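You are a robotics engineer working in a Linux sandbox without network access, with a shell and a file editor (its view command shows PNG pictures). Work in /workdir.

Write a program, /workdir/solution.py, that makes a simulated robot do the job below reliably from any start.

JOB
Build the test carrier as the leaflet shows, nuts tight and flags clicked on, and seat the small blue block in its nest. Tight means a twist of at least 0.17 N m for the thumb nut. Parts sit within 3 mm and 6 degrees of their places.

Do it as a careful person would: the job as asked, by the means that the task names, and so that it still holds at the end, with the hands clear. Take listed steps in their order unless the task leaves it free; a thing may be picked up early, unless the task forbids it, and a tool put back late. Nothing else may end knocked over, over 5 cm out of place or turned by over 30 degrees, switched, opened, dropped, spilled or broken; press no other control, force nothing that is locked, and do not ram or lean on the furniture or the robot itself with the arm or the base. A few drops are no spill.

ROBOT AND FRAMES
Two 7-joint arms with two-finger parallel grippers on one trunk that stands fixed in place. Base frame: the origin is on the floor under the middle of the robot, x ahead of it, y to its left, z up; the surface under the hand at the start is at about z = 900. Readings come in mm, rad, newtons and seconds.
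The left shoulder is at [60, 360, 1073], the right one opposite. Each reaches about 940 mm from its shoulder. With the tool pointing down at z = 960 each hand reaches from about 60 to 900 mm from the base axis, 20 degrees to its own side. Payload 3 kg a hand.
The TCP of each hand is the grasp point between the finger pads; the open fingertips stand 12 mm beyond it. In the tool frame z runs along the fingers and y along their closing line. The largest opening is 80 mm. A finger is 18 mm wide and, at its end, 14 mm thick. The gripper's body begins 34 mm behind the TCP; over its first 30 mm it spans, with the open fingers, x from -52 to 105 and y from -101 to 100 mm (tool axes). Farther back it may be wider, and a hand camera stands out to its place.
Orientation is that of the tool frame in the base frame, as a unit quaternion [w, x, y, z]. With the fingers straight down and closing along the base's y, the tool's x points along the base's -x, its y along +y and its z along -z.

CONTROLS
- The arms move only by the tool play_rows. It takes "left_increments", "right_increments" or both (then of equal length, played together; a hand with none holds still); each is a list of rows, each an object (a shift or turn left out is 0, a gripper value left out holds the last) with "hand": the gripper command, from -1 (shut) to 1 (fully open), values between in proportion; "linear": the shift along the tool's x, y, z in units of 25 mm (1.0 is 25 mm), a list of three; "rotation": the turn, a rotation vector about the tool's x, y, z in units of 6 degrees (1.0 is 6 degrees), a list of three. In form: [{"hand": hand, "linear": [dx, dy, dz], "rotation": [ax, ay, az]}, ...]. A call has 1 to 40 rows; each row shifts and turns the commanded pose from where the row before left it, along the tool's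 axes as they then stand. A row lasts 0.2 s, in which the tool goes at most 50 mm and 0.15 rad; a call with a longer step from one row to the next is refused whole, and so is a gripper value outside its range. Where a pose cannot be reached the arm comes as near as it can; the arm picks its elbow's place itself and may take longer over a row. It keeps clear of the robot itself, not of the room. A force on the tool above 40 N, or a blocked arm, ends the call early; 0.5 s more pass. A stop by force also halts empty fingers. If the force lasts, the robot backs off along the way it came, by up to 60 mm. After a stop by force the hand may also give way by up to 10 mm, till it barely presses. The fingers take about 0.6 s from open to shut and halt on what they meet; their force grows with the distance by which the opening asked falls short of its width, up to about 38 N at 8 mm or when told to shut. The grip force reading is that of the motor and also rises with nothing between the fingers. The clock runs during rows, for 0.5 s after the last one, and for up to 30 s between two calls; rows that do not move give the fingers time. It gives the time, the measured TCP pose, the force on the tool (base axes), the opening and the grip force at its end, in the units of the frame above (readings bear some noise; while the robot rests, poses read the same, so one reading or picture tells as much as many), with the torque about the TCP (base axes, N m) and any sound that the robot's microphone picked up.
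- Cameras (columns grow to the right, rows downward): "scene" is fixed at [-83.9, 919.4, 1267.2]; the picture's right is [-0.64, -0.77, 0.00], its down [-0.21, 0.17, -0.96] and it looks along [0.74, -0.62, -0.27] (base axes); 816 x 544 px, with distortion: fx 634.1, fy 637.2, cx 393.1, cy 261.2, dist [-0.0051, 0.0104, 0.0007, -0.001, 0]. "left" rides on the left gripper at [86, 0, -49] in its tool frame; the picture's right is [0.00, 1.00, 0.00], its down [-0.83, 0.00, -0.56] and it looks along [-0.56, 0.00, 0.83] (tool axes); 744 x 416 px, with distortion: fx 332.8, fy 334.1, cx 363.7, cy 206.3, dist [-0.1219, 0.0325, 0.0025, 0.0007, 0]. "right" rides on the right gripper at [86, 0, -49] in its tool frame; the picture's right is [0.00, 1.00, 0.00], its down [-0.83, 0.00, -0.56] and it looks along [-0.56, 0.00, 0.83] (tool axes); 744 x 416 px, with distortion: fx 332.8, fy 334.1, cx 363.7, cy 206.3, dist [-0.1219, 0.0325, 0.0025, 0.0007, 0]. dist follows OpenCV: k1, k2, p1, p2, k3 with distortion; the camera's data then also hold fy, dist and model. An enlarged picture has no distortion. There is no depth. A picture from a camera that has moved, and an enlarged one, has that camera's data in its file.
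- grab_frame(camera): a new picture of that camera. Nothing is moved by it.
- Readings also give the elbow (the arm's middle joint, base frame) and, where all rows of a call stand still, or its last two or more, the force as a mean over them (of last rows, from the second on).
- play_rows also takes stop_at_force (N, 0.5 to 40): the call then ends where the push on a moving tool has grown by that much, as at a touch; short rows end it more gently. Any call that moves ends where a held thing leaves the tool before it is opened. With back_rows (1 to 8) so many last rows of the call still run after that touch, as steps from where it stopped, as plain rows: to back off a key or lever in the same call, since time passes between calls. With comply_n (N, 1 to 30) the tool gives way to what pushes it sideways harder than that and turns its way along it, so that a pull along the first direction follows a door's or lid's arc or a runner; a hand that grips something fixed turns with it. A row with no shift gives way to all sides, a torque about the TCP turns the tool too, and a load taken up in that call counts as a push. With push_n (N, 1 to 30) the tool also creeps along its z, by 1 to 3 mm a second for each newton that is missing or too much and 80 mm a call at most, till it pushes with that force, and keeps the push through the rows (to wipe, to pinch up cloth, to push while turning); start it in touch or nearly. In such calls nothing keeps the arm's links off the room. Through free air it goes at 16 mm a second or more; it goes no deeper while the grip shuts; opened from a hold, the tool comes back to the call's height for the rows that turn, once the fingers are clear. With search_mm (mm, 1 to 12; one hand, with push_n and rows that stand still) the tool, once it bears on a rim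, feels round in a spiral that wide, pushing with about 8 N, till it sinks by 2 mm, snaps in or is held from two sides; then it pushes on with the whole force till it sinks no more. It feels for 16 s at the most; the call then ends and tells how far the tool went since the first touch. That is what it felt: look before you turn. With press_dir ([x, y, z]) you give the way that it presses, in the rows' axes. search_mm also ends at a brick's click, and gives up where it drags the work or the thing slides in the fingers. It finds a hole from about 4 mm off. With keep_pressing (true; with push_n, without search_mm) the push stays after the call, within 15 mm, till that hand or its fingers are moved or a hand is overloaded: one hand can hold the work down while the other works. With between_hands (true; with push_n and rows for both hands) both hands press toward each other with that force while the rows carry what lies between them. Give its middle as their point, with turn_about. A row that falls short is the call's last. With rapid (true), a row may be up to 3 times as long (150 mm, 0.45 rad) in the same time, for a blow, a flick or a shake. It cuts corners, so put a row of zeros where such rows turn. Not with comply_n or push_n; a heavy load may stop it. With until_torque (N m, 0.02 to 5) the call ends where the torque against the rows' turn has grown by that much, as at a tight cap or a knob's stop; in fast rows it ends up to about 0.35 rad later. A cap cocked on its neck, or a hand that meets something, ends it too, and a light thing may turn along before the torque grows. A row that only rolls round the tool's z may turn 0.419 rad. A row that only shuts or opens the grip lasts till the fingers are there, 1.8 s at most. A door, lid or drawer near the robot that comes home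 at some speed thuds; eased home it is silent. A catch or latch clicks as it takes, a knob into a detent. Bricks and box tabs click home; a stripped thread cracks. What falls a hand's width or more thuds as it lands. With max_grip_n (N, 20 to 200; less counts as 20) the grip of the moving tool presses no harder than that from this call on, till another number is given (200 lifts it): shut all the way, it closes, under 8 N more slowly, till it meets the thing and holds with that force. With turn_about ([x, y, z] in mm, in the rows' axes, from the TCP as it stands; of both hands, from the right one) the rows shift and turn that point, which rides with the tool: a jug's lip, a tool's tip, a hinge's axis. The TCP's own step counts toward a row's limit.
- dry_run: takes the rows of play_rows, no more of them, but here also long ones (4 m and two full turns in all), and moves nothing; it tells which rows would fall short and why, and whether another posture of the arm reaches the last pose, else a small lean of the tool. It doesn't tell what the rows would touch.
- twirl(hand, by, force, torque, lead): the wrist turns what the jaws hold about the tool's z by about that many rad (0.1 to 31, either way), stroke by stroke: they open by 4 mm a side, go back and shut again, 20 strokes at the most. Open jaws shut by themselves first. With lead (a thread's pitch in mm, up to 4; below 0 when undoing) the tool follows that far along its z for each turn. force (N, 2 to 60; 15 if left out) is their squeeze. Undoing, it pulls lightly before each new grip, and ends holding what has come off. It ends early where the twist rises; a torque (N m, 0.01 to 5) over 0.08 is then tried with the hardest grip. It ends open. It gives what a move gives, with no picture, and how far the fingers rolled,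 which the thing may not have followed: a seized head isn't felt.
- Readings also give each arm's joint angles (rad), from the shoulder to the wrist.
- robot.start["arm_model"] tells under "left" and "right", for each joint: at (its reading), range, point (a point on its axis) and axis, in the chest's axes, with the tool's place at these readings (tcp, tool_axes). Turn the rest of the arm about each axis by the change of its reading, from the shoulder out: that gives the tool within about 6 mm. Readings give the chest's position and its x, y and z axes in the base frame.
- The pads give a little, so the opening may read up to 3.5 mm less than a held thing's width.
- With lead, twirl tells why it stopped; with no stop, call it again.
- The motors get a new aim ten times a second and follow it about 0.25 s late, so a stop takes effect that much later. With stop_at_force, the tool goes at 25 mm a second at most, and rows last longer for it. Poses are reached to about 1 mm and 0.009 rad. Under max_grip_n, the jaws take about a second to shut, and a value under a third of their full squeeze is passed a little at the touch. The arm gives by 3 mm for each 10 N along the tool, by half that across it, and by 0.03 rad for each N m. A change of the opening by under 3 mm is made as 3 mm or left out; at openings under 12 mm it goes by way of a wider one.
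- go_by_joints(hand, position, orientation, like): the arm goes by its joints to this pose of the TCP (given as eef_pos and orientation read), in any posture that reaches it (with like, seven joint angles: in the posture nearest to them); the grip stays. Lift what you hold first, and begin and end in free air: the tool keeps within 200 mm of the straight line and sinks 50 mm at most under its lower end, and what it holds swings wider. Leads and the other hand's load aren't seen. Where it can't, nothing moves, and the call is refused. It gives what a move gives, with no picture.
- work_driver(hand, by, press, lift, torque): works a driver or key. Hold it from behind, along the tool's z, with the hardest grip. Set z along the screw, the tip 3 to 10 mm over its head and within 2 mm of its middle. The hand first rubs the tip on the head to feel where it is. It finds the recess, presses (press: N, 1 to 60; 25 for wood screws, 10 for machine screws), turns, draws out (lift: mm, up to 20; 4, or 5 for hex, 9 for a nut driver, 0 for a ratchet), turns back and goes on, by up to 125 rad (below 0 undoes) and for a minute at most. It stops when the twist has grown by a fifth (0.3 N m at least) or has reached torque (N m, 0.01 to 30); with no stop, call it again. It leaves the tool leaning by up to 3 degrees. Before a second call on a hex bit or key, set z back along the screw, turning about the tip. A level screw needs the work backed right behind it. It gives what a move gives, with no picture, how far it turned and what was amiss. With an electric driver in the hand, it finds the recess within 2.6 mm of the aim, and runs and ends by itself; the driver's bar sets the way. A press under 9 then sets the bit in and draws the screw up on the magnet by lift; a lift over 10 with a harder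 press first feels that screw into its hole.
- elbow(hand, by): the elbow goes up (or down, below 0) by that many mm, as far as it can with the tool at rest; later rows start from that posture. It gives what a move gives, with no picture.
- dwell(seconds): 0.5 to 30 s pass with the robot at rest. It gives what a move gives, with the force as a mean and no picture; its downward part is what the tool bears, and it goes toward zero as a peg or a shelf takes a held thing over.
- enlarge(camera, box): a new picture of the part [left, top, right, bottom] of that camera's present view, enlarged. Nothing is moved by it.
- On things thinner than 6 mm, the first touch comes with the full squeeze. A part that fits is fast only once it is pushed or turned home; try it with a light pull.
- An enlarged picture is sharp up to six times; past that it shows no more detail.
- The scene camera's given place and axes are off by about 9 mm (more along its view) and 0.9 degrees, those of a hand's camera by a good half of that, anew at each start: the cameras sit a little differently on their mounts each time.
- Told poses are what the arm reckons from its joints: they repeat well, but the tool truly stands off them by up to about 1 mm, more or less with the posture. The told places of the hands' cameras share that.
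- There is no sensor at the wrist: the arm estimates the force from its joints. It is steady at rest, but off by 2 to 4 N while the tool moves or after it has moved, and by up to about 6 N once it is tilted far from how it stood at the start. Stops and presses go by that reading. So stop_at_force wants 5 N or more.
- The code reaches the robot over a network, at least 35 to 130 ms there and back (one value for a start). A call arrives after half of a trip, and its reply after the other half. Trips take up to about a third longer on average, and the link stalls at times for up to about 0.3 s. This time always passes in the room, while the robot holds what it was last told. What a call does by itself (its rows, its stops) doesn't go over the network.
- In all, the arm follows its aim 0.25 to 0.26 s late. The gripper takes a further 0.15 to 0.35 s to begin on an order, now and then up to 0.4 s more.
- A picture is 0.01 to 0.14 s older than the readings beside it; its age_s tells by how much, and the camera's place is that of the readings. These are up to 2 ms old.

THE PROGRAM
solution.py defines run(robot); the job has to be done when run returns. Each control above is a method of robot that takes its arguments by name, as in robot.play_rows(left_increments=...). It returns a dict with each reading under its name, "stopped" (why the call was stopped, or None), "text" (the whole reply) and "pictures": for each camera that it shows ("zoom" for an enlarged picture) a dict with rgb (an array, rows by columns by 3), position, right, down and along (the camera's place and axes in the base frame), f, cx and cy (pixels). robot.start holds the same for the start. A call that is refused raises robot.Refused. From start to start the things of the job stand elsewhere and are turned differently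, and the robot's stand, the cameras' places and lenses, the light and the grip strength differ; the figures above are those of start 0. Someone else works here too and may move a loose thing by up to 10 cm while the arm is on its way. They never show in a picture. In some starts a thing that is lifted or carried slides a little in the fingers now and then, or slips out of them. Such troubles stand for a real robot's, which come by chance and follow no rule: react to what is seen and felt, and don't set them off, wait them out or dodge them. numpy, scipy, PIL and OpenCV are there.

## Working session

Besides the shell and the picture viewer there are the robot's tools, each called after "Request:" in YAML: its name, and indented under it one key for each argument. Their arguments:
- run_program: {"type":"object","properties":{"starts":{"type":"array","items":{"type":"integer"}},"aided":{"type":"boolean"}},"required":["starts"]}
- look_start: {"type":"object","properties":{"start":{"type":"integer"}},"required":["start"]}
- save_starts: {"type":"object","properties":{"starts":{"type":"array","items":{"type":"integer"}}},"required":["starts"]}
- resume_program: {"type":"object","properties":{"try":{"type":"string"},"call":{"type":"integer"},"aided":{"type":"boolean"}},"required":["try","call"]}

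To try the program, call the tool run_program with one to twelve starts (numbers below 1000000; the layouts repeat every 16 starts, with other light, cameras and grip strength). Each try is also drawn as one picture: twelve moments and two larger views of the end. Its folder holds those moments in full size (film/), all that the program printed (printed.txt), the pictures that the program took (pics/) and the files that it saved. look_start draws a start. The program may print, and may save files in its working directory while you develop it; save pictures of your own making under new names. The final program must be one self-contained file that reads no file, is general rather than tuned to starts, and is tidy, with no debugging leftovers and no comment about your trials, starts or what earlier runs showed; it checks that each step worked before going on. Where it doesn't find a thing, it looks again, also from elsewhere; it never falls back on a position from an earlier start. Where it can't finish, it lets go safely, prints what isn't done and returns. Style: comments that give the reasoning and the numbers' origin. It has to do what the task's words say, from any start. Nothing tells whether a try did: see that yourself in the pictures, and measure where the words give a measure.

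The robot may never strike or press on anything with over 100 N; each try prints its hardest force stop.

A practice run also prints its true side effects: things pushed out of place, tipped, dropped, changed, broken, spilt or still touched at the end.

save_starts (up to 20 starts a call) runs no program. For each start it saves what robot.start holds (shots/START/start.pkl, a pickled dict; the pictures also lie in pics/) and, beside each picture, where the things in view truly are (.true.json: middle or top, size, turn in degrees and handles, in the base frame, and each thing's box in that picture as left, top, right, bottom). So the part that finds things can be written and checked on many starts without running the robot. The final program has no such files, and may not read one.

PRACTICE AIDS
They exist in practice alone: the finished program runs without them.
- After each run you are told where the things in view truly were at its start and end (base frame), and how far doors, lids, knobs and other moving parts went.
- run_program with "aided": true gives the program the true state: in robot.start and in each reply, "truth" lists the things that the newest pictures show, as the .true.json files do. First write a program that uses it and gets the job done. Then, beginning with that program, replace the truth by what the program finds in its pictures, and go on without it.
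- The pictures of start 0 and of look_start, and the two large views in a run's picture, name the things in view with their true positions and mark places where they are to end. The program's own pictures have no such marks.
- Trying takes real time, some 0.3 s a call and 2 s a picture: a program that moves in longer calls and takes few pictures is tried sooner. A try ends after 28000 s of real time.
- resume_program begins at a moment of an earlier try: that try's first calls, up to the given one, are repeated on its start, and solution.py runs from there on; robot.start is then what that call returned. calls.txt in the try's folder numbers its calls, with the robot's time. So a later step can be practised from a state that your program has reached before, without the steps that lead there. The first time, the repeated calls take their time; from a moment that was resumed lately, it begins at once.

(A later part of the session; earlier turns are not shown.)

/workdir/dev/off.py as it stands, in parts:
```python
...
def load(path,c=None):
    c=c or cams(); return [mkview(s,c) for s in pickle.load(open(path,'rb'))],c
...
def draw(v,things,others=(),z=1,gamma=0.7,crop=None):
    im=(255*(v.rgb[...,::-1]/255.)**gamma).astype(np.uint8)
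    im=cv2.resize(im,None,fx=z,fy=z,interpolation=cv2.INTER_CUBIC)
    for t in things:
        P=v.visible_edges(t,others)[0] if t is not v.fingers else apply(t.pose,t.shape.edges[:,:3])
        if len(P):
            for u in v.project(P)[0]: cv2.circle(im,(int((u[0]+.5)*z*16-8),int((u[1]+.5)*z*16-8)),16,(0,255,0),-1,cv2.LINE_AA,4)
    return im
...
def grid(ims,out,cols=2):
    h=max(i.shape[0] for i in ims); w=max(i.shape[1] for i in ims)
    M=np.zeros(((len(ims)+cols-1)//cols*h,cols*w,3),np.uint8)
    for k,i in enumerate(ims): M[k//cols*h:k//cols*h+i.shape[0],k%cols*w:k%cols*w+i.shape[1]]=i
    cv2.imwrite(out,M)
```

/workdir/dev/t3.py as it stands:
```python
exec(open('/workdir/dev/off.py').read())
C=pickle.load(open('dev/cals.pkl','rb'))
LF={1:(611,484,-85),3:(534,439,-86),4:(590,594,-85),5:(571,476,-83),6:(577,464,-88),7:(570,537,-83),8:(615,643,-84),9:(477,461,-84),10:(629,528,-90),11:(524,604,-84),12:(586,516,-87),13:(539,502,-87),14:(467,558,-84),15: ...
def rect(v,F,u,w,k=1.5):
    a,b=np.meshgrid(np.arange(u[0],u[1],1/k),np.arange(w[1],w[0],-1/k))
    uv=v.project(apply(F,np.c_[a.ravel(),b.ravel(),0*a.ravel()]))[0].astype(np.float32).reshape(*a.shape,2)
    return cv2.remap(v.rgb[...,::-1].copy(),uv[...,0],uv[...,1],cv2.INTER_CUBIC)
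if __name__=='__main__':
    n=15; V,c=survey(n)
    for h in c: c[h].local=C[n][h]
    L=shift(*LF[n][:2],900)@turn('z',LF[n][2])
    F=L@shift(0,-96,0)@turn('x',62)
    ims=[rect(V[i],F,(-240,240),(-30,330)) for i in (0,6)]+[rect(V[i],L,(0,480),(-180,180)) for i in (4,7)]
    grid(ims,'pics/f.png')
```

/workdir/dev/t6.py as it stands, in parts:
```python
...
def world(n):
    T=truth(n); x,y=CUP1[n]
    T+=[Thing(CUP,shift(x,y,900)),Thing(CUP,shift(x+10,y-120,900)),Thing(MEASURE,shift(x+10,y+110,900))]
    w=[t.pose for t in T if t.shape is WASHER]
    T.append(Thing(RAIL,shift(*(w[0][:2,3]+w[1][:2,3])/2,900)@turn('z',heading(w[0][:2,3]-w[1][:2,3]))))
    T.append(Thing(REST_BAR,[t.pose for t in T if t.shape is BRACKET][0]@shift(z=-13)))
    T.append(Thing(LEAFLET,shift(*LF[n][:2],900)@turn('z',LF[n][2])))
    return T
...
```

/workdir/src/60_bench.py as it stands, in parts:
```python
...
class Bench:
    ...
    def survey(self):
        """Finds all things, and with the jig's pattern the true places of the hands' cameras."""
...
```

```bash
cd /workdir; cat src/60_bench.py src/70_job.py dev/hook.py
```

```text
# ----------------------------------------------------------------------- keeping track of things

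# What is looked for after the jig and the leaflet: shape, how many, and on what height it stands.
# Large things come first, so that their details are not taken for small parts.
OBSTACLES = ((CUP, 3, 0), (MEASURE, 1, 0))
PARTS = ((BRACKET, 1, REST), (PUCK, 1, 0), (BLOCK, 1, 0), (NUT, 2, 0), (FLAG, 2, 0), (RAIL, 1, 0),
         (SPACER, 2, 0), (WASHER, 2, REST))
WORK_AREA = (300, 1050), (-450, 550)
LOOKOUTS = ((450, 260, OVER_ALL, 12), (450, 100, OVER_ALL, 12), (620, 100, OVER_ALL - 20, 6),
            (620, 260, OVER_ALL - 20, 6))   # x, y to the arm's own side, z and tilt
GOOD_MATCH = 0.55   # a thing in its place matches with 0.7 to 1, a wrong place with up to 0.4


def around(pose, reach):
    return [(middle - reach, middle + reach) for middle in pose[:2, 3]]


class Bench:
    """What is known of the things on the counter, and the looking that keeps it up to date."""

    def __init__(self, robot):
        readings = dict(robot.start)
        self.arms = [Arm(robot, side, readings) for side in ('left', 'right')]   # the one at work first
        self.things, self.jig, self.hull = [], None, None

    def all(self, shape):
        return [thing for thing in self.things if thing.shape is shape]

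    def park(self, arm):
        arm.move(*plan_route(arm, arm.waiting, self.things), opening=80)

    def travel(self, arm, goal, opening=None):
        """Takes a hand to the goal by a clear way, after the other one has made room."""
        if arm is not self.arms[0]:
            self.park(self.arms[0])
            self.arms.reverse()
        arm.move(*plan_route(arm, goal, self.things), opening=opening)

    def look_at(self, place, heights, arms, earlier=()):
        """A view of a place from another side than the earlier views, or None if none can be had."""
        for height, arm in itertools.product(heights, arms):
            tool = plan_look(arm, place[:3, 3], height, self.things, [view.tool for view in earlier])
            if tool is not None:
                self.travel(arm, tool, opening=80)
                return arm.look()
        return None

    def overview(self, arm):
        views = []
        for x, y, z, tilt in LOOKOUTS:
            self.travel(arm, shift(x, 10 + y * arm.outward, z) @ turn('y', tilt) @ DOWN, opening=80)
            views.append(arm.look())
        find_fingers(views)
        return views

    def calibrate(self, views):
        """Fits the cameras' mounts so that all these views agree on the jig and on the fingers."""
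        freedom = {view.camera: (3, 3, 3, 0.6, 0.6, 0.6) for view in views}
        freedom[self.jig] = (5, 5, 0.5, 0, 0, 3)
        return fit([(view, thing) for view in views for thing in (self.jig, view.fingers)], freedom, (4, 2.5, 1.5, 1))

    def search(self, shape, near, **how):
        """Looks for one more thing of this shape from several sides, first near a place and then
        all over the counter, and adds it to the known ones."""
        grid = [shift(x, y, COUNTER) for x in (520, 760) for y in (-250, 0, 250, 480)]
        heights = (CARRY + 130, OVER_ALL) if self.all(LEAFLET) else (OVER_ALL,)
        for place in [near] + sorted(grid, key=lambda place: apart(place, near)):
            views = []
            while len(views) < 3 and (view := self.look_at(place, heights, list(self.arms), views)):
                views.append(view)
                overhead = Overhead(views, *around(place, 150 + shape.radius), self.all(LEAFLET))
                for thing in overhead.find(shape, 1, self.things, **how):
                    self.things.append(thing)
                    return thing
        raise Trouble(f'the {shape.name} is nowhere to be seen')

    def gather(self, overhead, shape, count, **how):
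        """Finds so many things of a shape: in the overhead picture, or else by looking again."""
        self.things += overhead.find(shape, count, self.things, **how)
        while len(self.all(shape)) < count:
            self.search(shape, shift(600, 100, COUNTER), **how)
        return self.all(shape)

    def survey(self):
        """Finds all things, and with the jig's pattern the true places of the hands' cameras."""
        left, right = self.arms
        for arm in self.arms:
            arm.move(raised(arm.pose, max(0.0, OVER_ALL - arm.pose[2, 3])))
        self.park(right)
        views = self.overview(left)
        self.jig, = self.gather(Overhead(views, *WORK_AREA, []), JIG, 1, least=0.9)
        self.calibrate(views)
        views += self.overview(right)
        self.calibrate(views)
        self.gather(Overhead(views, (300, 1000), (-100, 900), []), LEAFLET, 1, yaws=np.arange(-110, -69, 1.5), least=0.9)
        for arm in right, left:   # only a close view tells a camera's turn from its shift
            view = self.look_at(raised(self.jig.pose, DECK), (CARRY + 20, CARRY + 70), [arm])
            if view:
                self.calibrate([view])
        overhead = Overhead(views, *WORK_AREA, self.all(LEAFLET))
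        for shape, count, height in OBSTACLES:
            self.things += overhead.find(shape, count, self.things)
        for shape, count, height in PARTS:
            self.gather(overhead, shape, count, stances=[shift(z=COUNTER + height)])
            if shape is BRACKET:
                self.things.append(Thing(REST_BAR, raised(self.all(BRACKET)[0].pose, -REST)))

    def refresh(self, view, part):
        """Brings the places of a part and its neighbours up to date; says whether it is still there."""
        for thing in self.things:
            near = apart(thing.pose, part.pose) < 130 + thing.shape.radius
            if near and thing is not part and thing.on is None and thing.shape not in (REST_BAR, RAIL):
                before = thing.pose
                if settle(thing, [view], self.things, 3.0) < GOOD_MATCH:
                    thing.put(before)
        before = part.pose
        if settle(part, [view], self.things) >= GOOD_MATCH:
            return True
        part.put(before)
        return False

    def relocate(self, thing, view=None):
        """Finds a thing that is not where it was: in the view at hand, or else by looking again."""
        stances = [shift(z=COUNTER)] + [shift(z=COUNTER + REST)] * (thing.shape in (BRACKET, WASHER))
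        known = [other for other in self.things if thing not in other.carriers()]
        found = view and Overhead([view], *around(thing.pose, 150 + thing.shape.radius),
                                  self.all(LEAFLET)).find(thing.shape, 1, known, stances)
        if not found:
            everything, self.things = self.things, known
            try:
                found = [self.search(thing.shape, shift(*thing.pose[:2, 3], COUNTER), stances=stances)]
            finally:
                self.things = everything
        thing.put(found[0].pose)

    def find_jig(self, view):
        """Measures where the jig stands, by its belt and by the large parts on it."""
        self.jig.put(raised(self.jig.pose, COUNTER - self.jig.pose[2, 3]))
        loads = [thing for thing in self.things if thing.on is self.jig and thing.shape in (BRACKET, PUCK)]
        freedom = {self.jig: (3, 3, 0.6, 0, 0, 2)} | {load: (0.3, 0.3, 0.2, 0, 0, 0.4) for load in loads}
        return fit([(view, thing) for thing in [self.jig] + loads], freedom, (3, 2, 1), self.things)

    def find_hold(self, view, part, expected):
        """Measures how a part sits in the fingers, given how it is expected to."""
        arm, line = part.on, shift(z=GRIPS[part.shape].depth)
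        slides = [shift(z=z) for z in (0, 4, -4, 8)] + [shift(x) for x in (4, -4)] + [turn('y', a) for a in (10, -10)]
        best, best_match = expected, 0.0
        for slide in slides:
            hold = Thing(None, line @ slide, arm)
            part.local, part.on = inverse(line) @ expected, hold
            match = fit([(view, part)], {hold: (0.8, 0.25, 0.8, 1, 2, 1)}, (2.5, 1.5, 1, 0.6))
            part.put(part.pose, arm)
            if match > best_match + 0.05:
                best, best_match = part.local, match
            if best_match > 0.8:
                break
        part.local = best
        return best_match


# ------------------------------------------------------------------------------------- the job

TRIES = 6
THREAD_PITCH, THREAD_TURNS = 1.0, 6   # from the start of the thread till the nut is on its washer
TIGHT = 0.25                          # N m: half as much again as asked for
NUDGES = ((0, 0), (0, 0), (1.3, 0), (-1.3, 0), (0, 1.3), (0, -1.3))   # the holes catch from about 1.5 mm off


def seats_on(jig, puck):
    """The leaflet's steps. Each part's height follows from those of the parts under it."""
    def on_studs(shape, xs, z, slides):
        return [Seat(shape, jig, shift(x, 0, z), STUD_TOP - z, slides) for x in xs]

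    studs = (STUD, -STUD)
    return (on_studs(BRACKET, [0], DECK, (5, 9, 13, 18, 24))
            + on_studs(SPACER, studs, DECK + 5, (1, 5, 10, 16, 22))
            + on_studs(PUCK, [0], DECK + 21, (0.5, 5, 10))
            + on_studs(WASHER, studs, DECK + 29, (7, 11, 13))
            + on_studs(NUT, studs, DECK + 32 + THREAD_PITCH * THREAD_TURNS, (0,))
            + [Seat(FLAG, puck, shift(0, y, 8), 12) for y in studs]
            + [Seat(BLOCK, puck, shift(z=8), 16, (0.5, 3))])


class Job(Bench):
    """The handling of the parts."""

    def __init__(self, robot):
        super().__init__(robot)
        self.expected = None   # how the part in the hand should sit there, going by its grasp

    def others(self, part):
        return [thing for thing in self.things if thing is not part]

    def choose_grasp(self, part, seat, failed):
        """Plans a grasp. If another loose part leaves too little room, that one is set aside first."""
        grasp = plan_grasp(self.arms, part, seat, self.things, failed)
        if seat and (not grasp or grasp.room < 0):
            for other in self.others(part):
                if other.shape in GRIPS and other.on is None and apart(other.pose, part.pose) < 130:
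                    freed = plan_grasp(self.arms, part, seat, self.others(other), failed)
                    if freed and freed.room > 2:
                        self.pick(other, None, [])
                        self.set_aside(other, part)
                        return self.choose_grasp(part, seat, failed)
        if not grasp:
            raise Trouble(f'there is no room to grasp the {part.shape.name}')
        return grasp

    def approach(self, part, seat, failed):
        """Brings a hand over the part and gives the grasp for where it is seen from there."""
        for _ in range(TRIES):
            grasp = self.choose_grasp(part, seat, failed)
            self.travel(grasp.arm, grasp.way[-1], opening=grasp.opening)
            view = grasp.arm.look()
            if not self.refresh(view, part):
                self.relocate(part, view)
                continue
            clouds = clouds_for(part, self.things)
            exact = Grasp(grasp.arm, part, grasp.yaw, grasp.bends).weigh(*clouds)
            if exact.room < min(grasp.room, AMPLE) - 2:
                exact = exact.improved(clouds, 150, np.random.default_rng(0))
            if exact.room > SCANT:
                return exact
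        raise Trouble(f'the {part.shape.name} does not stay in one place')

    def pick(self, part, seat, failed):
        """Takes a part from the counter, lifts it and measures how it sits in the fingers."""
        grasp = self.approach(part, seat, failed)
        arm, grip = grasp.arm, GRIPS[part.shape]
        failed.append(grasp)
        arm.move(grasp.way[-1], opening=grasp.opening)
        trouble = None
        if arm.move(*grasp.way[-2::-1], speed=25, stop_at=10)['stopped']:
            trouble = f'the hand met something {arm.pose[2, 3] - grasp.tool[2, 3]:.0f} mm over the {part.shape.name}'
        else:
            arm.move(grasp.tool)
            held = inverse(arm.pose) @ part.pose
            arm.grip(0)
            # The pads give by up to 3.5 mm; a part that has not turned square yet reads wider.
            if not -3.5 < arm.opening - grip.width < 2 + 0.5 * np.abs(grasp.bends[[1, 3]]).sum():
                trouble = f'the fingers closed to {arm.opening:.1f} mm on the {part.shape.name}'
                arm.grip(grasp.opening)
        way_up = [pose for pose in grasp.way[1:] if pose[2, 3] > arm.pose[2, 3]]
        if trouble:
            arm.move(*way_up, speed=60)
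            raise Trouble(trouble)
        failed.pop()
        # Closing draws the part's middle plane to the middle between the fingers.
        line = apply(held, (grasp.bends[0] * np.cos(np.radians(grasp.yaw)), 0, grip.height))
        self.expected = part.local = shift(y=-line[1]) @ held
        part.on = arm
        arm.move(*way_up, speed=60)
        self.check_hold(arm.look(), part)

    def check_hold(self, view, part):
        if self.find_hold(view, part, self.expected) < GOOD_MATCH:
            raise Trouble(f'the {part.shape.name} cannot be made out between the fingers')

    def set_aside(self, part, clear_of=None):
        raise Trouble('no staging yet')

    def place(self, part, seat):
        """Takes the part in the hand to its seat, lowers it by feel and lets go."""
        arm = part.on
        placing, cost = plan_placing(arm, part.local, seat, Cloud(self.others(part), seat.pose))
        if cost > RELAY:
            return self.set_aside(part)
        yaw, slide = placing
        top = CARRY - seat.pose[2, 3]

        def tool(height, nudge=(0, 0)):
            return shift(*nudge, height) @ seat.pose @ turn('z', yaw) @ inverse(part.local)

        self.travel(arm, tool(top))
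        for nudge in NUDGES:
            view = arm.look()
            if self.find_jig(view) < GOOD_MATCH:
                raise Trouble('the jig is not where it was')
            self.check_hold(view, part)
            arm.move(tool(seat.mouth + 5, nudge), speed=50)
            arm.move(tool(seat.mouth + 3, nudge))   # takes out what the first move has left
            aim = tool(seat.mouth - 5, nudge)
            arm.move(aim, speed=10, stop_at=7)
            if arm.pose[2, 3] - aim[2, 3] < 2.5:
                break
            arm.move(raised(arm.pose, top - seat.mouth), speed=60)
        else:
            raise Trouble(f'the {part.shape.name} does not go in')
        if part.shape is FLAG:
            arm.move(tool(-8, nudge), speed=10, stop_at=24)
        else:
            arm.move(tool(slide - (part.shape is NUT), nudge), speed=25, stop_at=10)
        arm.grip(GRIPS[part.shape].width + RELEASE_PLAY)
        part.put(seat.pose @ turn('z', yaw), seat.base)
        arm.move(raised(arm.pose, top - slide), speed=80)

    def inspect(self, part, seat):
        """Checks in a picture that the part has gone all the way down."""
        view = self.arms[0].look()
        self.find_jig(view)
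        home = part.local
        match = fit([(view, part)], {part: (0.6, 0.6, 3, 1, 1, 1)}, (3, 2, 1), self.things)
        off, part.local = np.linalg.norm((part.local - home)[:3, 3]), home
        if match < GOOD_MATCH or off > 2:
            print(f'the {part.shape.name} is not seen in its place')

    def tighten(self, nut):
        """Runs a nut down its thread in long light strokes and has the wrist tighten it."""
        cloud, pads = Cloud(self.others(nut), nut.pose), raised(nut.pose, 28)
        opening = GRIPS[NUT].width + 8
        choices = []
        for arm in self.arms:
            rolls = np.linspace(arm.most_roll - 6, 6 - arm.most_roll, 31)
            free = [arm.room([arm.pose_of(np.r_[pads[:3, 3] - (0, 0, 6), roll, 0, 0])], opening, cloud) > 0 for roll in rolls]
            for is_free, group in itertools.groupby(zip(rolls, free), key=lambda entry: entry[1]):
                span = [roll for roll, _ in group]
                if is_free:
                    choices.append((span[0] - span[-1] + 30 * (arm is self.arms[0]), span[0], span[-1], arm))
        _, first, last, arm = max(choices, key=lambda choice: choice[0])

        def tool(roll, turns):
            return arm.pose_of(np.r_[pads[:3, 3] - (0, 0, turns * THREAD_PITCH), roll, 0, 0])

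        self.travel(arm, raised(tool(first, 0), CARRY - nut.pose[2, 3]), opening=opening)
        self.find_jig(arm.look())
        pads = raised(nut.pose, 28)
        if arm.move(tool(first, 0), speed=25, stop_at=10)['stopped']:
            raise Trouble('the fingers do not get round the nut')
        turns = 0.0
        while turns < THREAD_TURNS - 0.4:
            arm.move(tool(first, turns))
            arm.grip(GRIPS[NUT].width - 4.5)
            stroke = min(first - last, (THREAD_TURNS - 0.25 - turns) * 360)
            arm.roll(stroke, THREAD_PITCH)
            turns += stroke / 360
            arm.grip(opening)
            arm.roll(-stroke)
        arm.move(tool(first, turns))
        arm.roll((first - last) / 2 - 60)
        for _ in range(3):
            reply = arm.call('twirl', hand=arm.side, by=12, force=15, torque=TIGHT, lead=THREAD_PITCH)
            if 'torque' in (reply['stopped'] or ''):
                break
        nut.local = raised(nut.local, -THREAD_PITCH * THREAD_TURNS)
        arm.move(raised(arm.pose, CARRY - nut.pose[2, 3]), speed=80)

    def mount(self, seat):
        """Does one of the leaflet's steps."""
        loose = [part for part in self.all(seat.shape) if part.on is None]
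        part, failed = min(loose, key=lambda part: apart(part.pose, seat.pose)), []
        for _ in range(TRIES):
            try:
                if part.on is None:
                    self.pick(part, seat, failed)
                self.place(part, seat)
                if part.on is seat.base:
                    self.inspect(part, seat)
                    if part.shape is NUT:
                        self.tighten(part)
                        self.inspect(part, seat)
                    return
            except Trouble as trouble:
                print(f'{trouble}: trying again')
                if part.on is not None:
                    raise
        raise Trouble(f'the {part.shape.name} could not be put in its place')


def run(robot):
    job = Job(robot)
    try:
        job.survey()
        for seat in seats_on(job.jig, job.all(PUCK)[0]):
            job.mount(seat)
        job.park(job.arms[0])
    except (Trouble, robot.Refused) as trouble:
        print(f'Not done: {trouble}')


# ======================================================================= DEV HOOK (not in the final program)
import time as _time, pickle as _pickle, os as _os, traceback as _tb
np.set_printoptions(precision=2, suppress=True, linewidth=200)
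class _D: job=None; n=0; shots=[]; truth=None; calls=0; t0=_time.time(); log=None; fits=[]; robot=None
def _log(*a):
    if _D.log is None: _D.log=open('log.txt','w')
    print(*a,file=_D.log,flush=True)
def _desc(T): return np.r_[T[:3,3],Rotation.from_matrix(T[:3,:3]).as_euler('ZYX',degrees=True)].round(1)
def _delta(T): return np.r_[T[:3,3],np.degrees(Rotation.from_matrix(T[:3,:3]).as_rotvec())].round(2)
_call0=Arm.call
def _call(self,control,**k):
    t=_time.time(); r=_call0(self,control,**k); _D.calls+=1; h=self.side
    rows=k.get(h+'_increments',[]); hand=[x['hand'] for x in rows if 'hand' in x]
    extra=[l for l in r['text'].split('\n') if not l.startswith(('clock','left_','right_','chest','left joints','right joints','stops so far','truth')) and l.strip()]
    _log('  #%d t%.0f %s %s n%d%s%s'%(_D.calls,r['clock'],h[0],control[:5],len(rows),' hand%.0f'%((hand[0]+1)*40) if hand else '',' stop%g'%k['stop_at_force'] if 'stop_at_force' in k else ''),self.numbers(self.pose).round(1),'F',r[h+'_ft_force'],'w',r[h+'_width'],'(%.0fs)'%(_time.time()-t),' | '.join(extra)[:300])
    return r
Arm.call=_call
_NAMES={'jig':'belt jig','bracket':'belt bracket','puck':'carrier puck','spacer':'spacer','washer':'washer','block':'small block','thumb nut':'thumb nut','flag':'sensor flag'}
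def _look(self,section=FULL_FRAME):
    r=self.robot.enlarge(camera=self.side,box=list(section)); _D.calls+=1; p=r['pictures']['zoom']
    v=View(p,self.pose,self.camera,self.opening); v.rgb=p['rgb']; v.n=_D.n; _D.n+=1; v.truth=r.get('truth')
    state=[(t.shape.name,t.pose.copy(),t.on is self) for t in _D.job.things]
    _pickle.dump(dict(pic={k:p[k] for k in('rgb','f','cx','cy')},tool=self.pose,mount=self.camera.local.copy(),opening=self.opening,side=self.side,truth=v.truth,things=state),open('view%03d.pkl'%v.n,'wb'))
    _log('  #%d look %d'%(_D.calls,v.n),self.side)
    return v
Arm.look=_look
def _err(view,thing):
    c=[t for t in (view.truth or []) if t['name']==_NAMES.get(thing.shape.name)]
    if not c: return ''
    mid=apply(thing.pose,(0,0,thing.shape.height/2)); t=min(c,key=lambda t:np.linalg.norm(t['centre']-mid))
    return 'ERR %s yaw %.1f truetilt %s'%((mid-t['centre']).round(1),wrap(heading(thing.pose[:,0])-t['yaw'],thing.shape.period or 1e-6),t.get('tilt'))
def _draw(view,things,others):
    im=cv2.resize((255*(view.rgb[...,::-1]/255.)**0.7).astype(np.uint8),None,fx=2,fy=2,interpolation=cv2.INTER_CUBIC)
    for t in things:
        P=view.visible_edges(t,others)[0] if t.shape.name!='fingers' else apply(t.pose,t.shape.edges[:,:3])
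        if len(P):
            for u in view.project(P)[0]: cv2.circle(im,(int((u[0]+.5)*32-8),int((u[1]+.5)*32-8)),14,(0,255,0),-1,cv2.LINE_AA,4)
    cv2.imwrite('o%03d.jpg'%view.n,im)
_fit0=fit
def fit(sightings,freedom,reaches,others=()):
    m=_fit0(sightings,freedom,reaches,others)
    if len(sightings)<=3 and hasattr(sightings[0][0],'n'):
        v=sightings[0][0]
        _log('     fit v%d %.2f'%(v.n,m),*['%s %s %s;'%(t.shape.name,_desc(t.pose),_err(v,t)) for _,t in sightings if t.shape.name!='fingers'])
        v.drawn=getattr(v,'drawn',set())|{t for _,t in sightings}; _draw(v,v.drawn,others)
    return m
def _wrap(owner,name,after=None):
    f=getattr(owner,name)
    def g(self,*a,**k):
        _log('>',name,*[x.shape.name for x in a if hasattr(x,'shape') and isinstance(x.shape,Shape)][:1],'[%.0f real, %.0f cpu]'%(_time.time()-_D.t0,_time.process_time()))
        r=f(self,*a,**k)
        if after: after(self,r,*a)
        return r
    setattr(owner,name,g)
def _after_survey(job,r):
    for t in job.things: _log('    thing',t.shape.name,_desc(t.pose)[:4])
def _after_cal(job,r,views): _log('    cal %.2f'%r,_desc(job.jig.pose)[:4],*[(a.side,_delta(inverse(nominal_mount())@a.camera.local)) for a in job.arms])
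def _after_grasp(job,g,*a): _log('    grasp',g.arm.side,'yaw',g.yaw,'bends',g.bends.round(1),'room %.1f cost %.1f'%(g.room,g.cost))
def _after_hold(job,m,view,part,exp): _log('    hold %.2f'%m,'moved',_delta(inverse(shift(z=GRIPS[part.shape].depth))@part.local@inverse(exp)@shift(z=GRIPS[part.shape].depth)))
for _n,_a in dict(survey=_after_survey,calibrate=_after_cal,search=None,relocate=None,choose_grasp=_after_grasp,approach=_after_grasp,pick=None,place=None,set_aside=None,inspect=None,tighten=None,find_hold=_after_hold).items(): _wrap(Job,_n,_a)
_init0=Job.__init__
def _init(self,robot): _init0(self,robot); _D.job=self
Job.__init__=_init
_print0=print
def print(*a,**k):
    _print0(*a,**k)
    if 'file' not in k: _log('!!!',*a)
_run0=run
def run(robot):
    try: _run0(robot)
    except Exception: print(_tb.format_exc())
    _log('END [%.0f real, %.0f cpu]'%(_time.time()-_D.t0,_time.process_time()))
```

```bash
cd /workdir; cat dev/t13.py dev/off.py; sed -n 1,60p dev/t6.py; cat dev/t8.py; ls runs | tail -30; df -h /workdir | tail -1
```

```text
exec(open('/workdir/dev/t6.py').read().split("if __name__=='__main__':\n  st")[0])
class R:
    def __init__(s,n): s.start=pickle.load(open(f'shots/{n}/start.pkl','rb'))
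for n in map(int,sys.argv[1:]):
    b=Bench(R(n)); V,c=load(glob.glob(f'/workdir/runs/01[12]_start{n}/shots.pkl')[0],{a.side:a.camera for a in b.arms}); t0=time.time()
    def ov(arm):
        vs=[v for v in V[:8] if v.hand==arm.side]; find_fingers(vs); return vs
    b.overview=ov; b.park=lambda a:None; b.look_at=lambda *a:None
    for a in b.arms: a.move=lambda *a,**k:None
    try: b.survey()
    except Trouble as e: print(n,e)
    T=world(n); s=''
    for t in b.things:
        u=min([u for u in T if u.shape is t.shape],key=lambda u:apart(u.pose,t.pose)); d=apart(u.pose,t.pose)
        s+=' %s %.1f'%(t.shape.name.split()[-1][:3],d)+(str(desc(t.pose)[:2].round()) if d>6 else '')
    print(n,'%.0fs'%(time.time()-t0),len(b.things),len(T),s,flush=True)
import sys,glob,pickle,json,time,os
import numpy as np, cv2
np.set_printoptions(precision=2,suppress=True,linewidth=200)
for f in sorted(glob.glob('/workdir/src/*.py')): exec(compile(open(f).read(),f,'exec'))
def qpose(p,q):
    T=shift(*p); T[:3,:3]=Rotation.from_quat([*q[1:],q[0]]).as_matrix(); return T
def pinhole(p):
    if 'dist' not in p: return p
    K=np.array([[p['f'],0,p['cx']],[0,p['fy'],p['cy']],[0,0,1]]); N=K.copy(); N[1,1]=p['f']
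    return dict(rgb=cv2.undistort(p['rgb'],K,np.array(p['dist']),None,N),f=p['f'],cx=p['cx'],cy=p['cy'])
def mkview(s,cams):
    h=s['hand']; r=s['read']; p=pinhole(s['pic'])
    v=View(p,qpose(r[h+'_eef_pos'],r[h+'_orientation']),cams[h],r[h+'_width']); v.rgb=p['rgb']; v.tag=s['tag']; v.hand=h
    return v
def cams(): return {h:Thing(None,nominal_mount()) for h in ('left','right')}
def load(path,c=None):
    c=c or cams(); return [mkview(s,c) for s in pickle.load(open(path,'rb'))],c
def survey(n): return load(glob.glob(f'/workdir/runs/01[12]_start{n}/shots.pkl')[0])
def cal0():
    x=np.load('/workdir/dev/cal0_tool.npy'); a=np.arctan2(.5615,.8275)
    A0=np.array([[0,1,0],[-np.cos(a),0,-np.sin(a)],[-np.sin(a),0,np.cos(a)]])
    T=shift(*(np.array([85.6,0,-48.5])+x[4:7])); T[:3,:3]=(Rotation.from_rotvec(x[7:10]).as_matrix()@A0).T; return T
SH={'belt jig':'JIG','belt bracket':'BRACKET','carrier puck':'PUCK','spacer':'SPACER','washer':'WASHER','small block':'BLOCK','thumb nut':'NUT','sensor flag':'FLAG'}
def truth(n):
    T={}
    for c in ('scene','left','right'):
        for t in json.load(open(f'/workdir/shots/{n%16}/pics/000_{c}.true.json'))['things']: T[(t['name'],tuple(t['centre']))]=t
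    out=[]
    for t in T.values():
        if t['name'] in SH:
            s=globals()[SH[t['name']]]; out.append(Thing(s,shift(*t['centre'][:2],COUNTER+(REST if s in(BRACKET,WASHER) else 0))@turn('z',t['yaw'])))
    return out
def draw(v,things,others=(),z=1,gamma=0.7,crop=None):
    im=(255*(v.rgb[...,::-1]/255.)**gamma).astype(np.uint8)
    im=cv2.resize(im,None,fx=z,fy=z,interpolation=cv2.INTER_CUBIC)
    for t in things:
        P=v.visible_edges(t,others)[0] if t is not v.fingers else apply(t.pose,t.shape.edges[:,:3])
        if len(P):
            for u in v.project(P)[0]: cv2.circle(im,(int((u[0]+.5)*z*16-8),int((u[1]+.5)*z*16-8)),16,(0,255,0),-1,cv2.LINE_AA,4)
    return im
def desc(T):
    return np.r_[T[:3,3],Rotation.from_matrix(T[:3,:3]).as_euler('ZYX',degrees=True)]
def delta(T): return np.r_[T[:3,3],np.degrees(Rotation.from_matrix(T[:3,:3]).as_rotvec())]
def grid(ims,out,cols=2):
    h=max(i.shape[0] for i in ims); w=max(i.shape[1] for i in ims)
    M=np.zeros(((len(ims)+cols-1)//cols*h,cols*w,3),np.uint8)
    for k,i in enumerate(ims): M[k//cols*h:k//cols*h+i.shape[0],k%cols*w:k%cols*w+i.shape[1]]=i
    cv2.imwrite(out,M)
exec(open('/workdir/dev/t3.py').read().split("if __name__")[0])
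CUP1={0:(800,370),1:(800,220),2:(700,220),3:(700,170),4:(750,320),5:(750,220),6:(750,220),7:(750,270),8:(800,370),9:(650,170),10:(800,270),11:(700,320),12:(750,220),13:(700,220),14:(650,320),15:(800,170)}
LF.update({0:(630,653,-86.5),2:(540,501,-85.5)})
def world(n):
    T=truth(n); x,y=CUP1[n]
    T+=[Thing(CUP,shift(x,y,900)),Thing(CUP,shift(x+10,y-120,900)),Thing(MEASURE,shift(x+10,y+110,900))]
    w=[t.pose for t in T if t.shape is WASHER]
    T.append(Thing(RAIL,shift(*(w[0][:2,3]+w[1][:2,3])/2,900)@turn('z',heading(w[0][:2,3]-w[1][:2,3]))))
    T.append(Thing(REST_BAR,[t.pose for t in T if t.shape is BRACKET][0]@shift(z=-13)))
    T.append(Thing(LEAFLET,shift(*LF[n][:2],900)@turn('z',LF[n][2])))
    return T
if __name__=='__main__':
  st={}
  for n in range(16):
    V,c=survey(n); V=V[:8]; T=world(n)
    for h in c: c[h].local=C[n][h]
    t0=time.time()
    O=Overhead(V,(300,1050),(-450,550),[T[-1]])
    for s in (JIG,CUP,MEASURE,RAIL,BRACKET,PUCK,BLOCK,NUT,FLAG,SPACER,WASHER):
        tr=[t for t in T if t.shape is s]; good=[];bad=[]
        for P,sc in O.candidates(s,shift(z=tr[0].pose[2,3]),len(tr)+4):
            t=Thing(s,P); q=fit([(v,t) for v in V],{t:(4,4,0,0,0,4 if s.period else 0)},(4,2.5,1.5),[T[-1]]) or 0
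            d=min(apart(t.pose,u.pose) for u in tr)
            if d<5: good.append((sc,q,d,n))
            elif d>s.radius: bad.append((sc,q,n,min(T,key=lambda u:apart(t.pose,u.pose)).shape.name if min(apart(t.pose,u.pose) for u in T)<45 else str(desc(t.pose)[:2].round())))
        if len(good)<len(tr): print('MISSED',n,s.name)
        g,b=st.setdefault(s.name,([],[])); g+=good; b+=bad
    print(n,round(time.time()-t0,1),end='; ')
  print()
  for k,(g,b) in st.items():
    g=np.array(g); print(k,'score %.2f..%.2f match %.2f..%.2f sum min %.2f (start %d) err max %.1f'%(g[:,0].min(),g[:,0].max(),g[:,1].min(),g[:,1].max(),g[:,:2].sum(1).min(),g[g[:,:2].sum(1).argmin(),3],g[:,2].max()))
    print('    ',[('%.2f %.2f'%x[:2],*x[2:]) for x in sorted(b,key=lambda x:-x[0]-x[1])[:4]])
exec(open('/workdir/dev/t6.py').read().split("if __name__=='__main__':\n  st")[0])
class R:
    def __init__(s,n): s.start=pickle.load(open(f'shots/{n}/start.pkl','rb'))
def seats(jig,puck):
    S=[Seat(BRACKET,jig,shift(z=DECK),STUD_TOP-DECK,(5,9,13,18,24))]
    S+=[Seat(SPACER,jig,shift(s*STUD,0,DECK+5),STUD_TOP-DECK-5,(1,5,10,16,22)) for s in SIDES]
    S+=[Seat(PUCK,jig,shift(z=DECK+21),STUD_TOP-DECK-21,(0,5,10))]
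    S+=[Seat(WASHER,jig,shift(s*STUD,0,DECK+29),STUD_TOP-DECK-29,(7,11)) for s in SIDES]
    S+=[Seat(NUT,jig,shift(s*STUD,0,DECK+38.5),8.5) for s in SIDES]
    S+=[Seat(FLAG,puck,shift(0,s*STUD,8),12) for s in SIDES]
    return S+[Seat(BLOCK,puck,shift(z=8),16,(0,3))]
for n in map(int,sys.argv[1:]) if sys.argv[1:] else range(16):
    T=world(n); r=R(n); rd=dict(r.start); arms=[Arm(r,h,rd) for h in ('left','right')]
    jig=[t for t in T if t.shape is JIG][0]; puck=[t for t in T if t.shape is PUCK][0]; out=[]; t0=time.time()
    for seat in seats(jig,puck):
        part=[t for t in T if t.shape is seat.shape and t.on is None][0]
        g=plan_grasp(arms,part,seat,T)
        others=Cloud([t for t in T if t is not part],seat.pose)
        if g is None: out.append(part.shape.name+':NONE')
        else:
            held=inverse(g.tool)@part.pose; pl,c=plan_placing(g.arm,held,seat,others)
            b=''.join(' %s%.0f'%(k,v) for k,v in zip(('o','sk','t','ln','sh','w','side'),g.bends) if abs(v)>=0.8 and not(k=='o' and part is puck) and not (k=='sk' and not part.shape.period))
            out.append('%s %s'%(part.shape.name.split()[-1][:3],g.arm.side[0].upper())+b+(' R%.0f'%g.room if g.room<7 else '')+(' RELAY' if c>RELAY else (' d%.0f'%pl[1] if pl[1]>7 else '')+(' c%.0f'%c if c>12 else '')))
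        part.put(seat.pose@shift(z=-6*(seat.shape is NUT)),seat.base)
    print(n,'%.0fs'%(time.time()-t0),' | '.join(out),flush=True)
002_start0
003_start0
004_start0
005_start0
006_start0
007_start0
008_start0
010_start0
010_start13
010_start15
010_start8
011_start1
011_start2
011_start3
011_start4
012_start0
012_start10
012_start11
012_start12
012_start13
012_start14
012_start15
012_start5
012_start6
012_start7
012_start8
012_start9
/dev/vda        252G  2.1G   80G   3% /
```

View /workdir/start0/pics/000_scene.png

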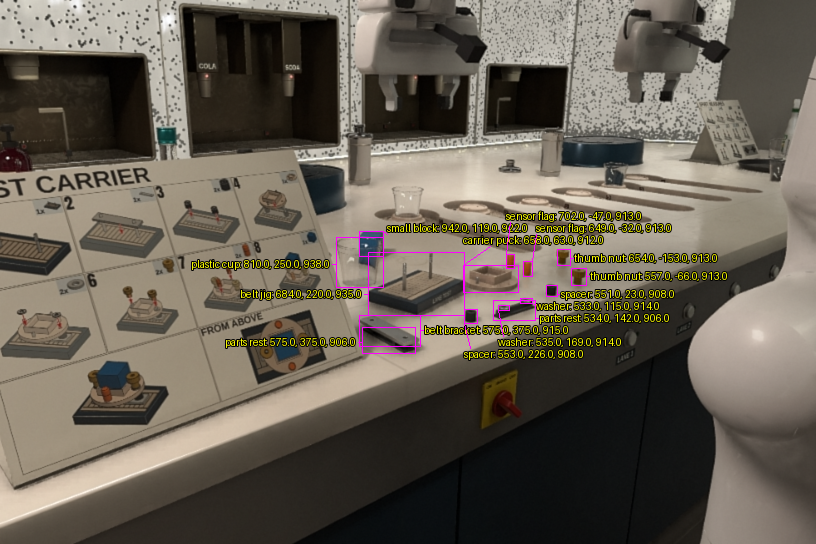

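View /workdir/pics/layouts.png

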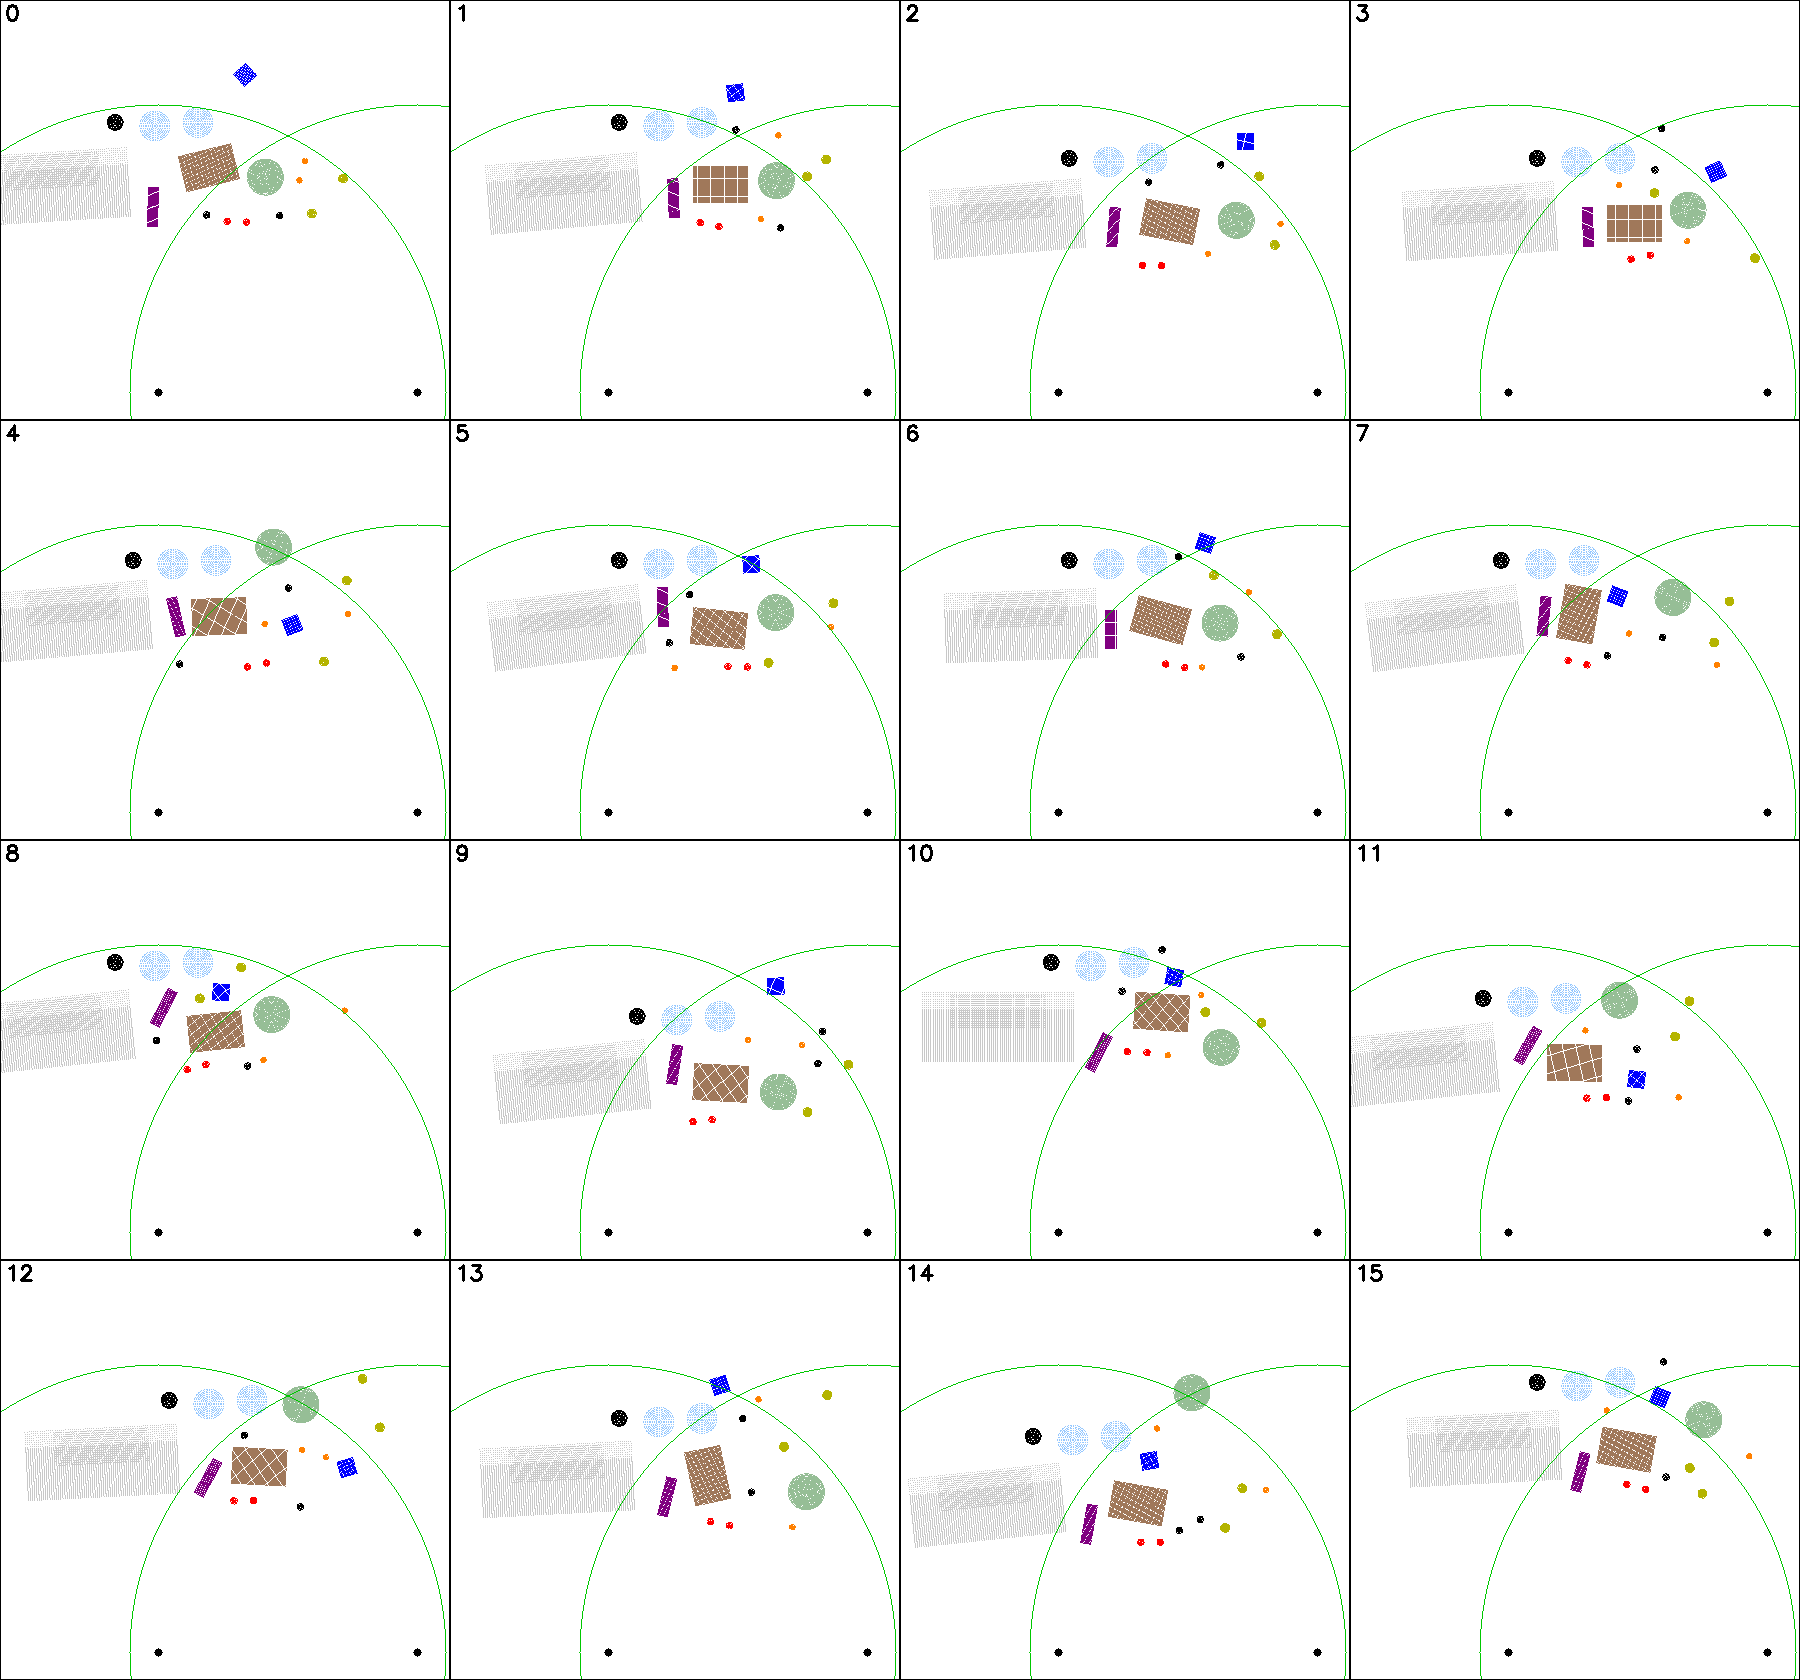

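```bash
cd /workdir; cat dev/t3.py | head -40; cat > dev/t14.py <<'EOF'
exec(open('/workdir/dev/t6.py').read().split("if __name__=='__main__':\n  st")[0])
class R:
    def __init__(s,n): s.start=pickle.load(open(f'shots/{n}/start.pkl','rb'))
ims=[]
for n in map(int,sys.argv[1:]):
    V,c=survey(n); V=V[:8]
    for h in c: c[h].local=C[n][h]
    L=world(n)[-1]
    ims+=[draw(V[k],[L]) for k in (0,3)]
grid(ims,'pics/lf.png')
EOF
python dev/t14.py 14 5 12
```

```text
exec(open('/workdir/dev/off.py').read())
C=pickle.load(open('dev/cals.pkl','rb'))
LF={1:(611,484,-85),3:(534,439,-86),4:(590,594,-85),5:(571,476,-83),6:(577,464,-88),7:(570,537,-83),8:(615,643,-84),9:(477,461,-84),10:(629,528,-90),11:(524,604,-84),12:(586,516,-87),13:(539,502,-87),14:(467,558,-84),15:(624,427,-87)}
def rect(v,F,u,w,k=1.5):
    a,b=np.meshgrid(np.arange(u[0],u[1],1/k),np.arange(w[1],w[0],-1/k))
    uv=v.project(apply(F,np.c_[a.ravel(),b.ravel(),0*a.ravel()]))[0].astype(np.float32).reshape(*a.shape,2)
    return cv2.remap(v.rgb[...,::-1].copy(),uv[...,0],uv[...,1],cv2.INTER_CUBIC)
if __name__=='__main__':
    n=15; V,c=survey(n)
    for h in c: c[h].local=C[n][h]
    L=shift(*LF[n][:2],900)@turn('z',LF[n][2])
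    F=L@shift(0,-96,0)@turn('x',62)
    ims=[rect(V[i],F,(-240,240),(-30,330)) for i in (0,6)]+[rect(V[i],L,(0,480),(-180,180)) for i in (4,7)]
    grid(ims,'pics/f.png')
```

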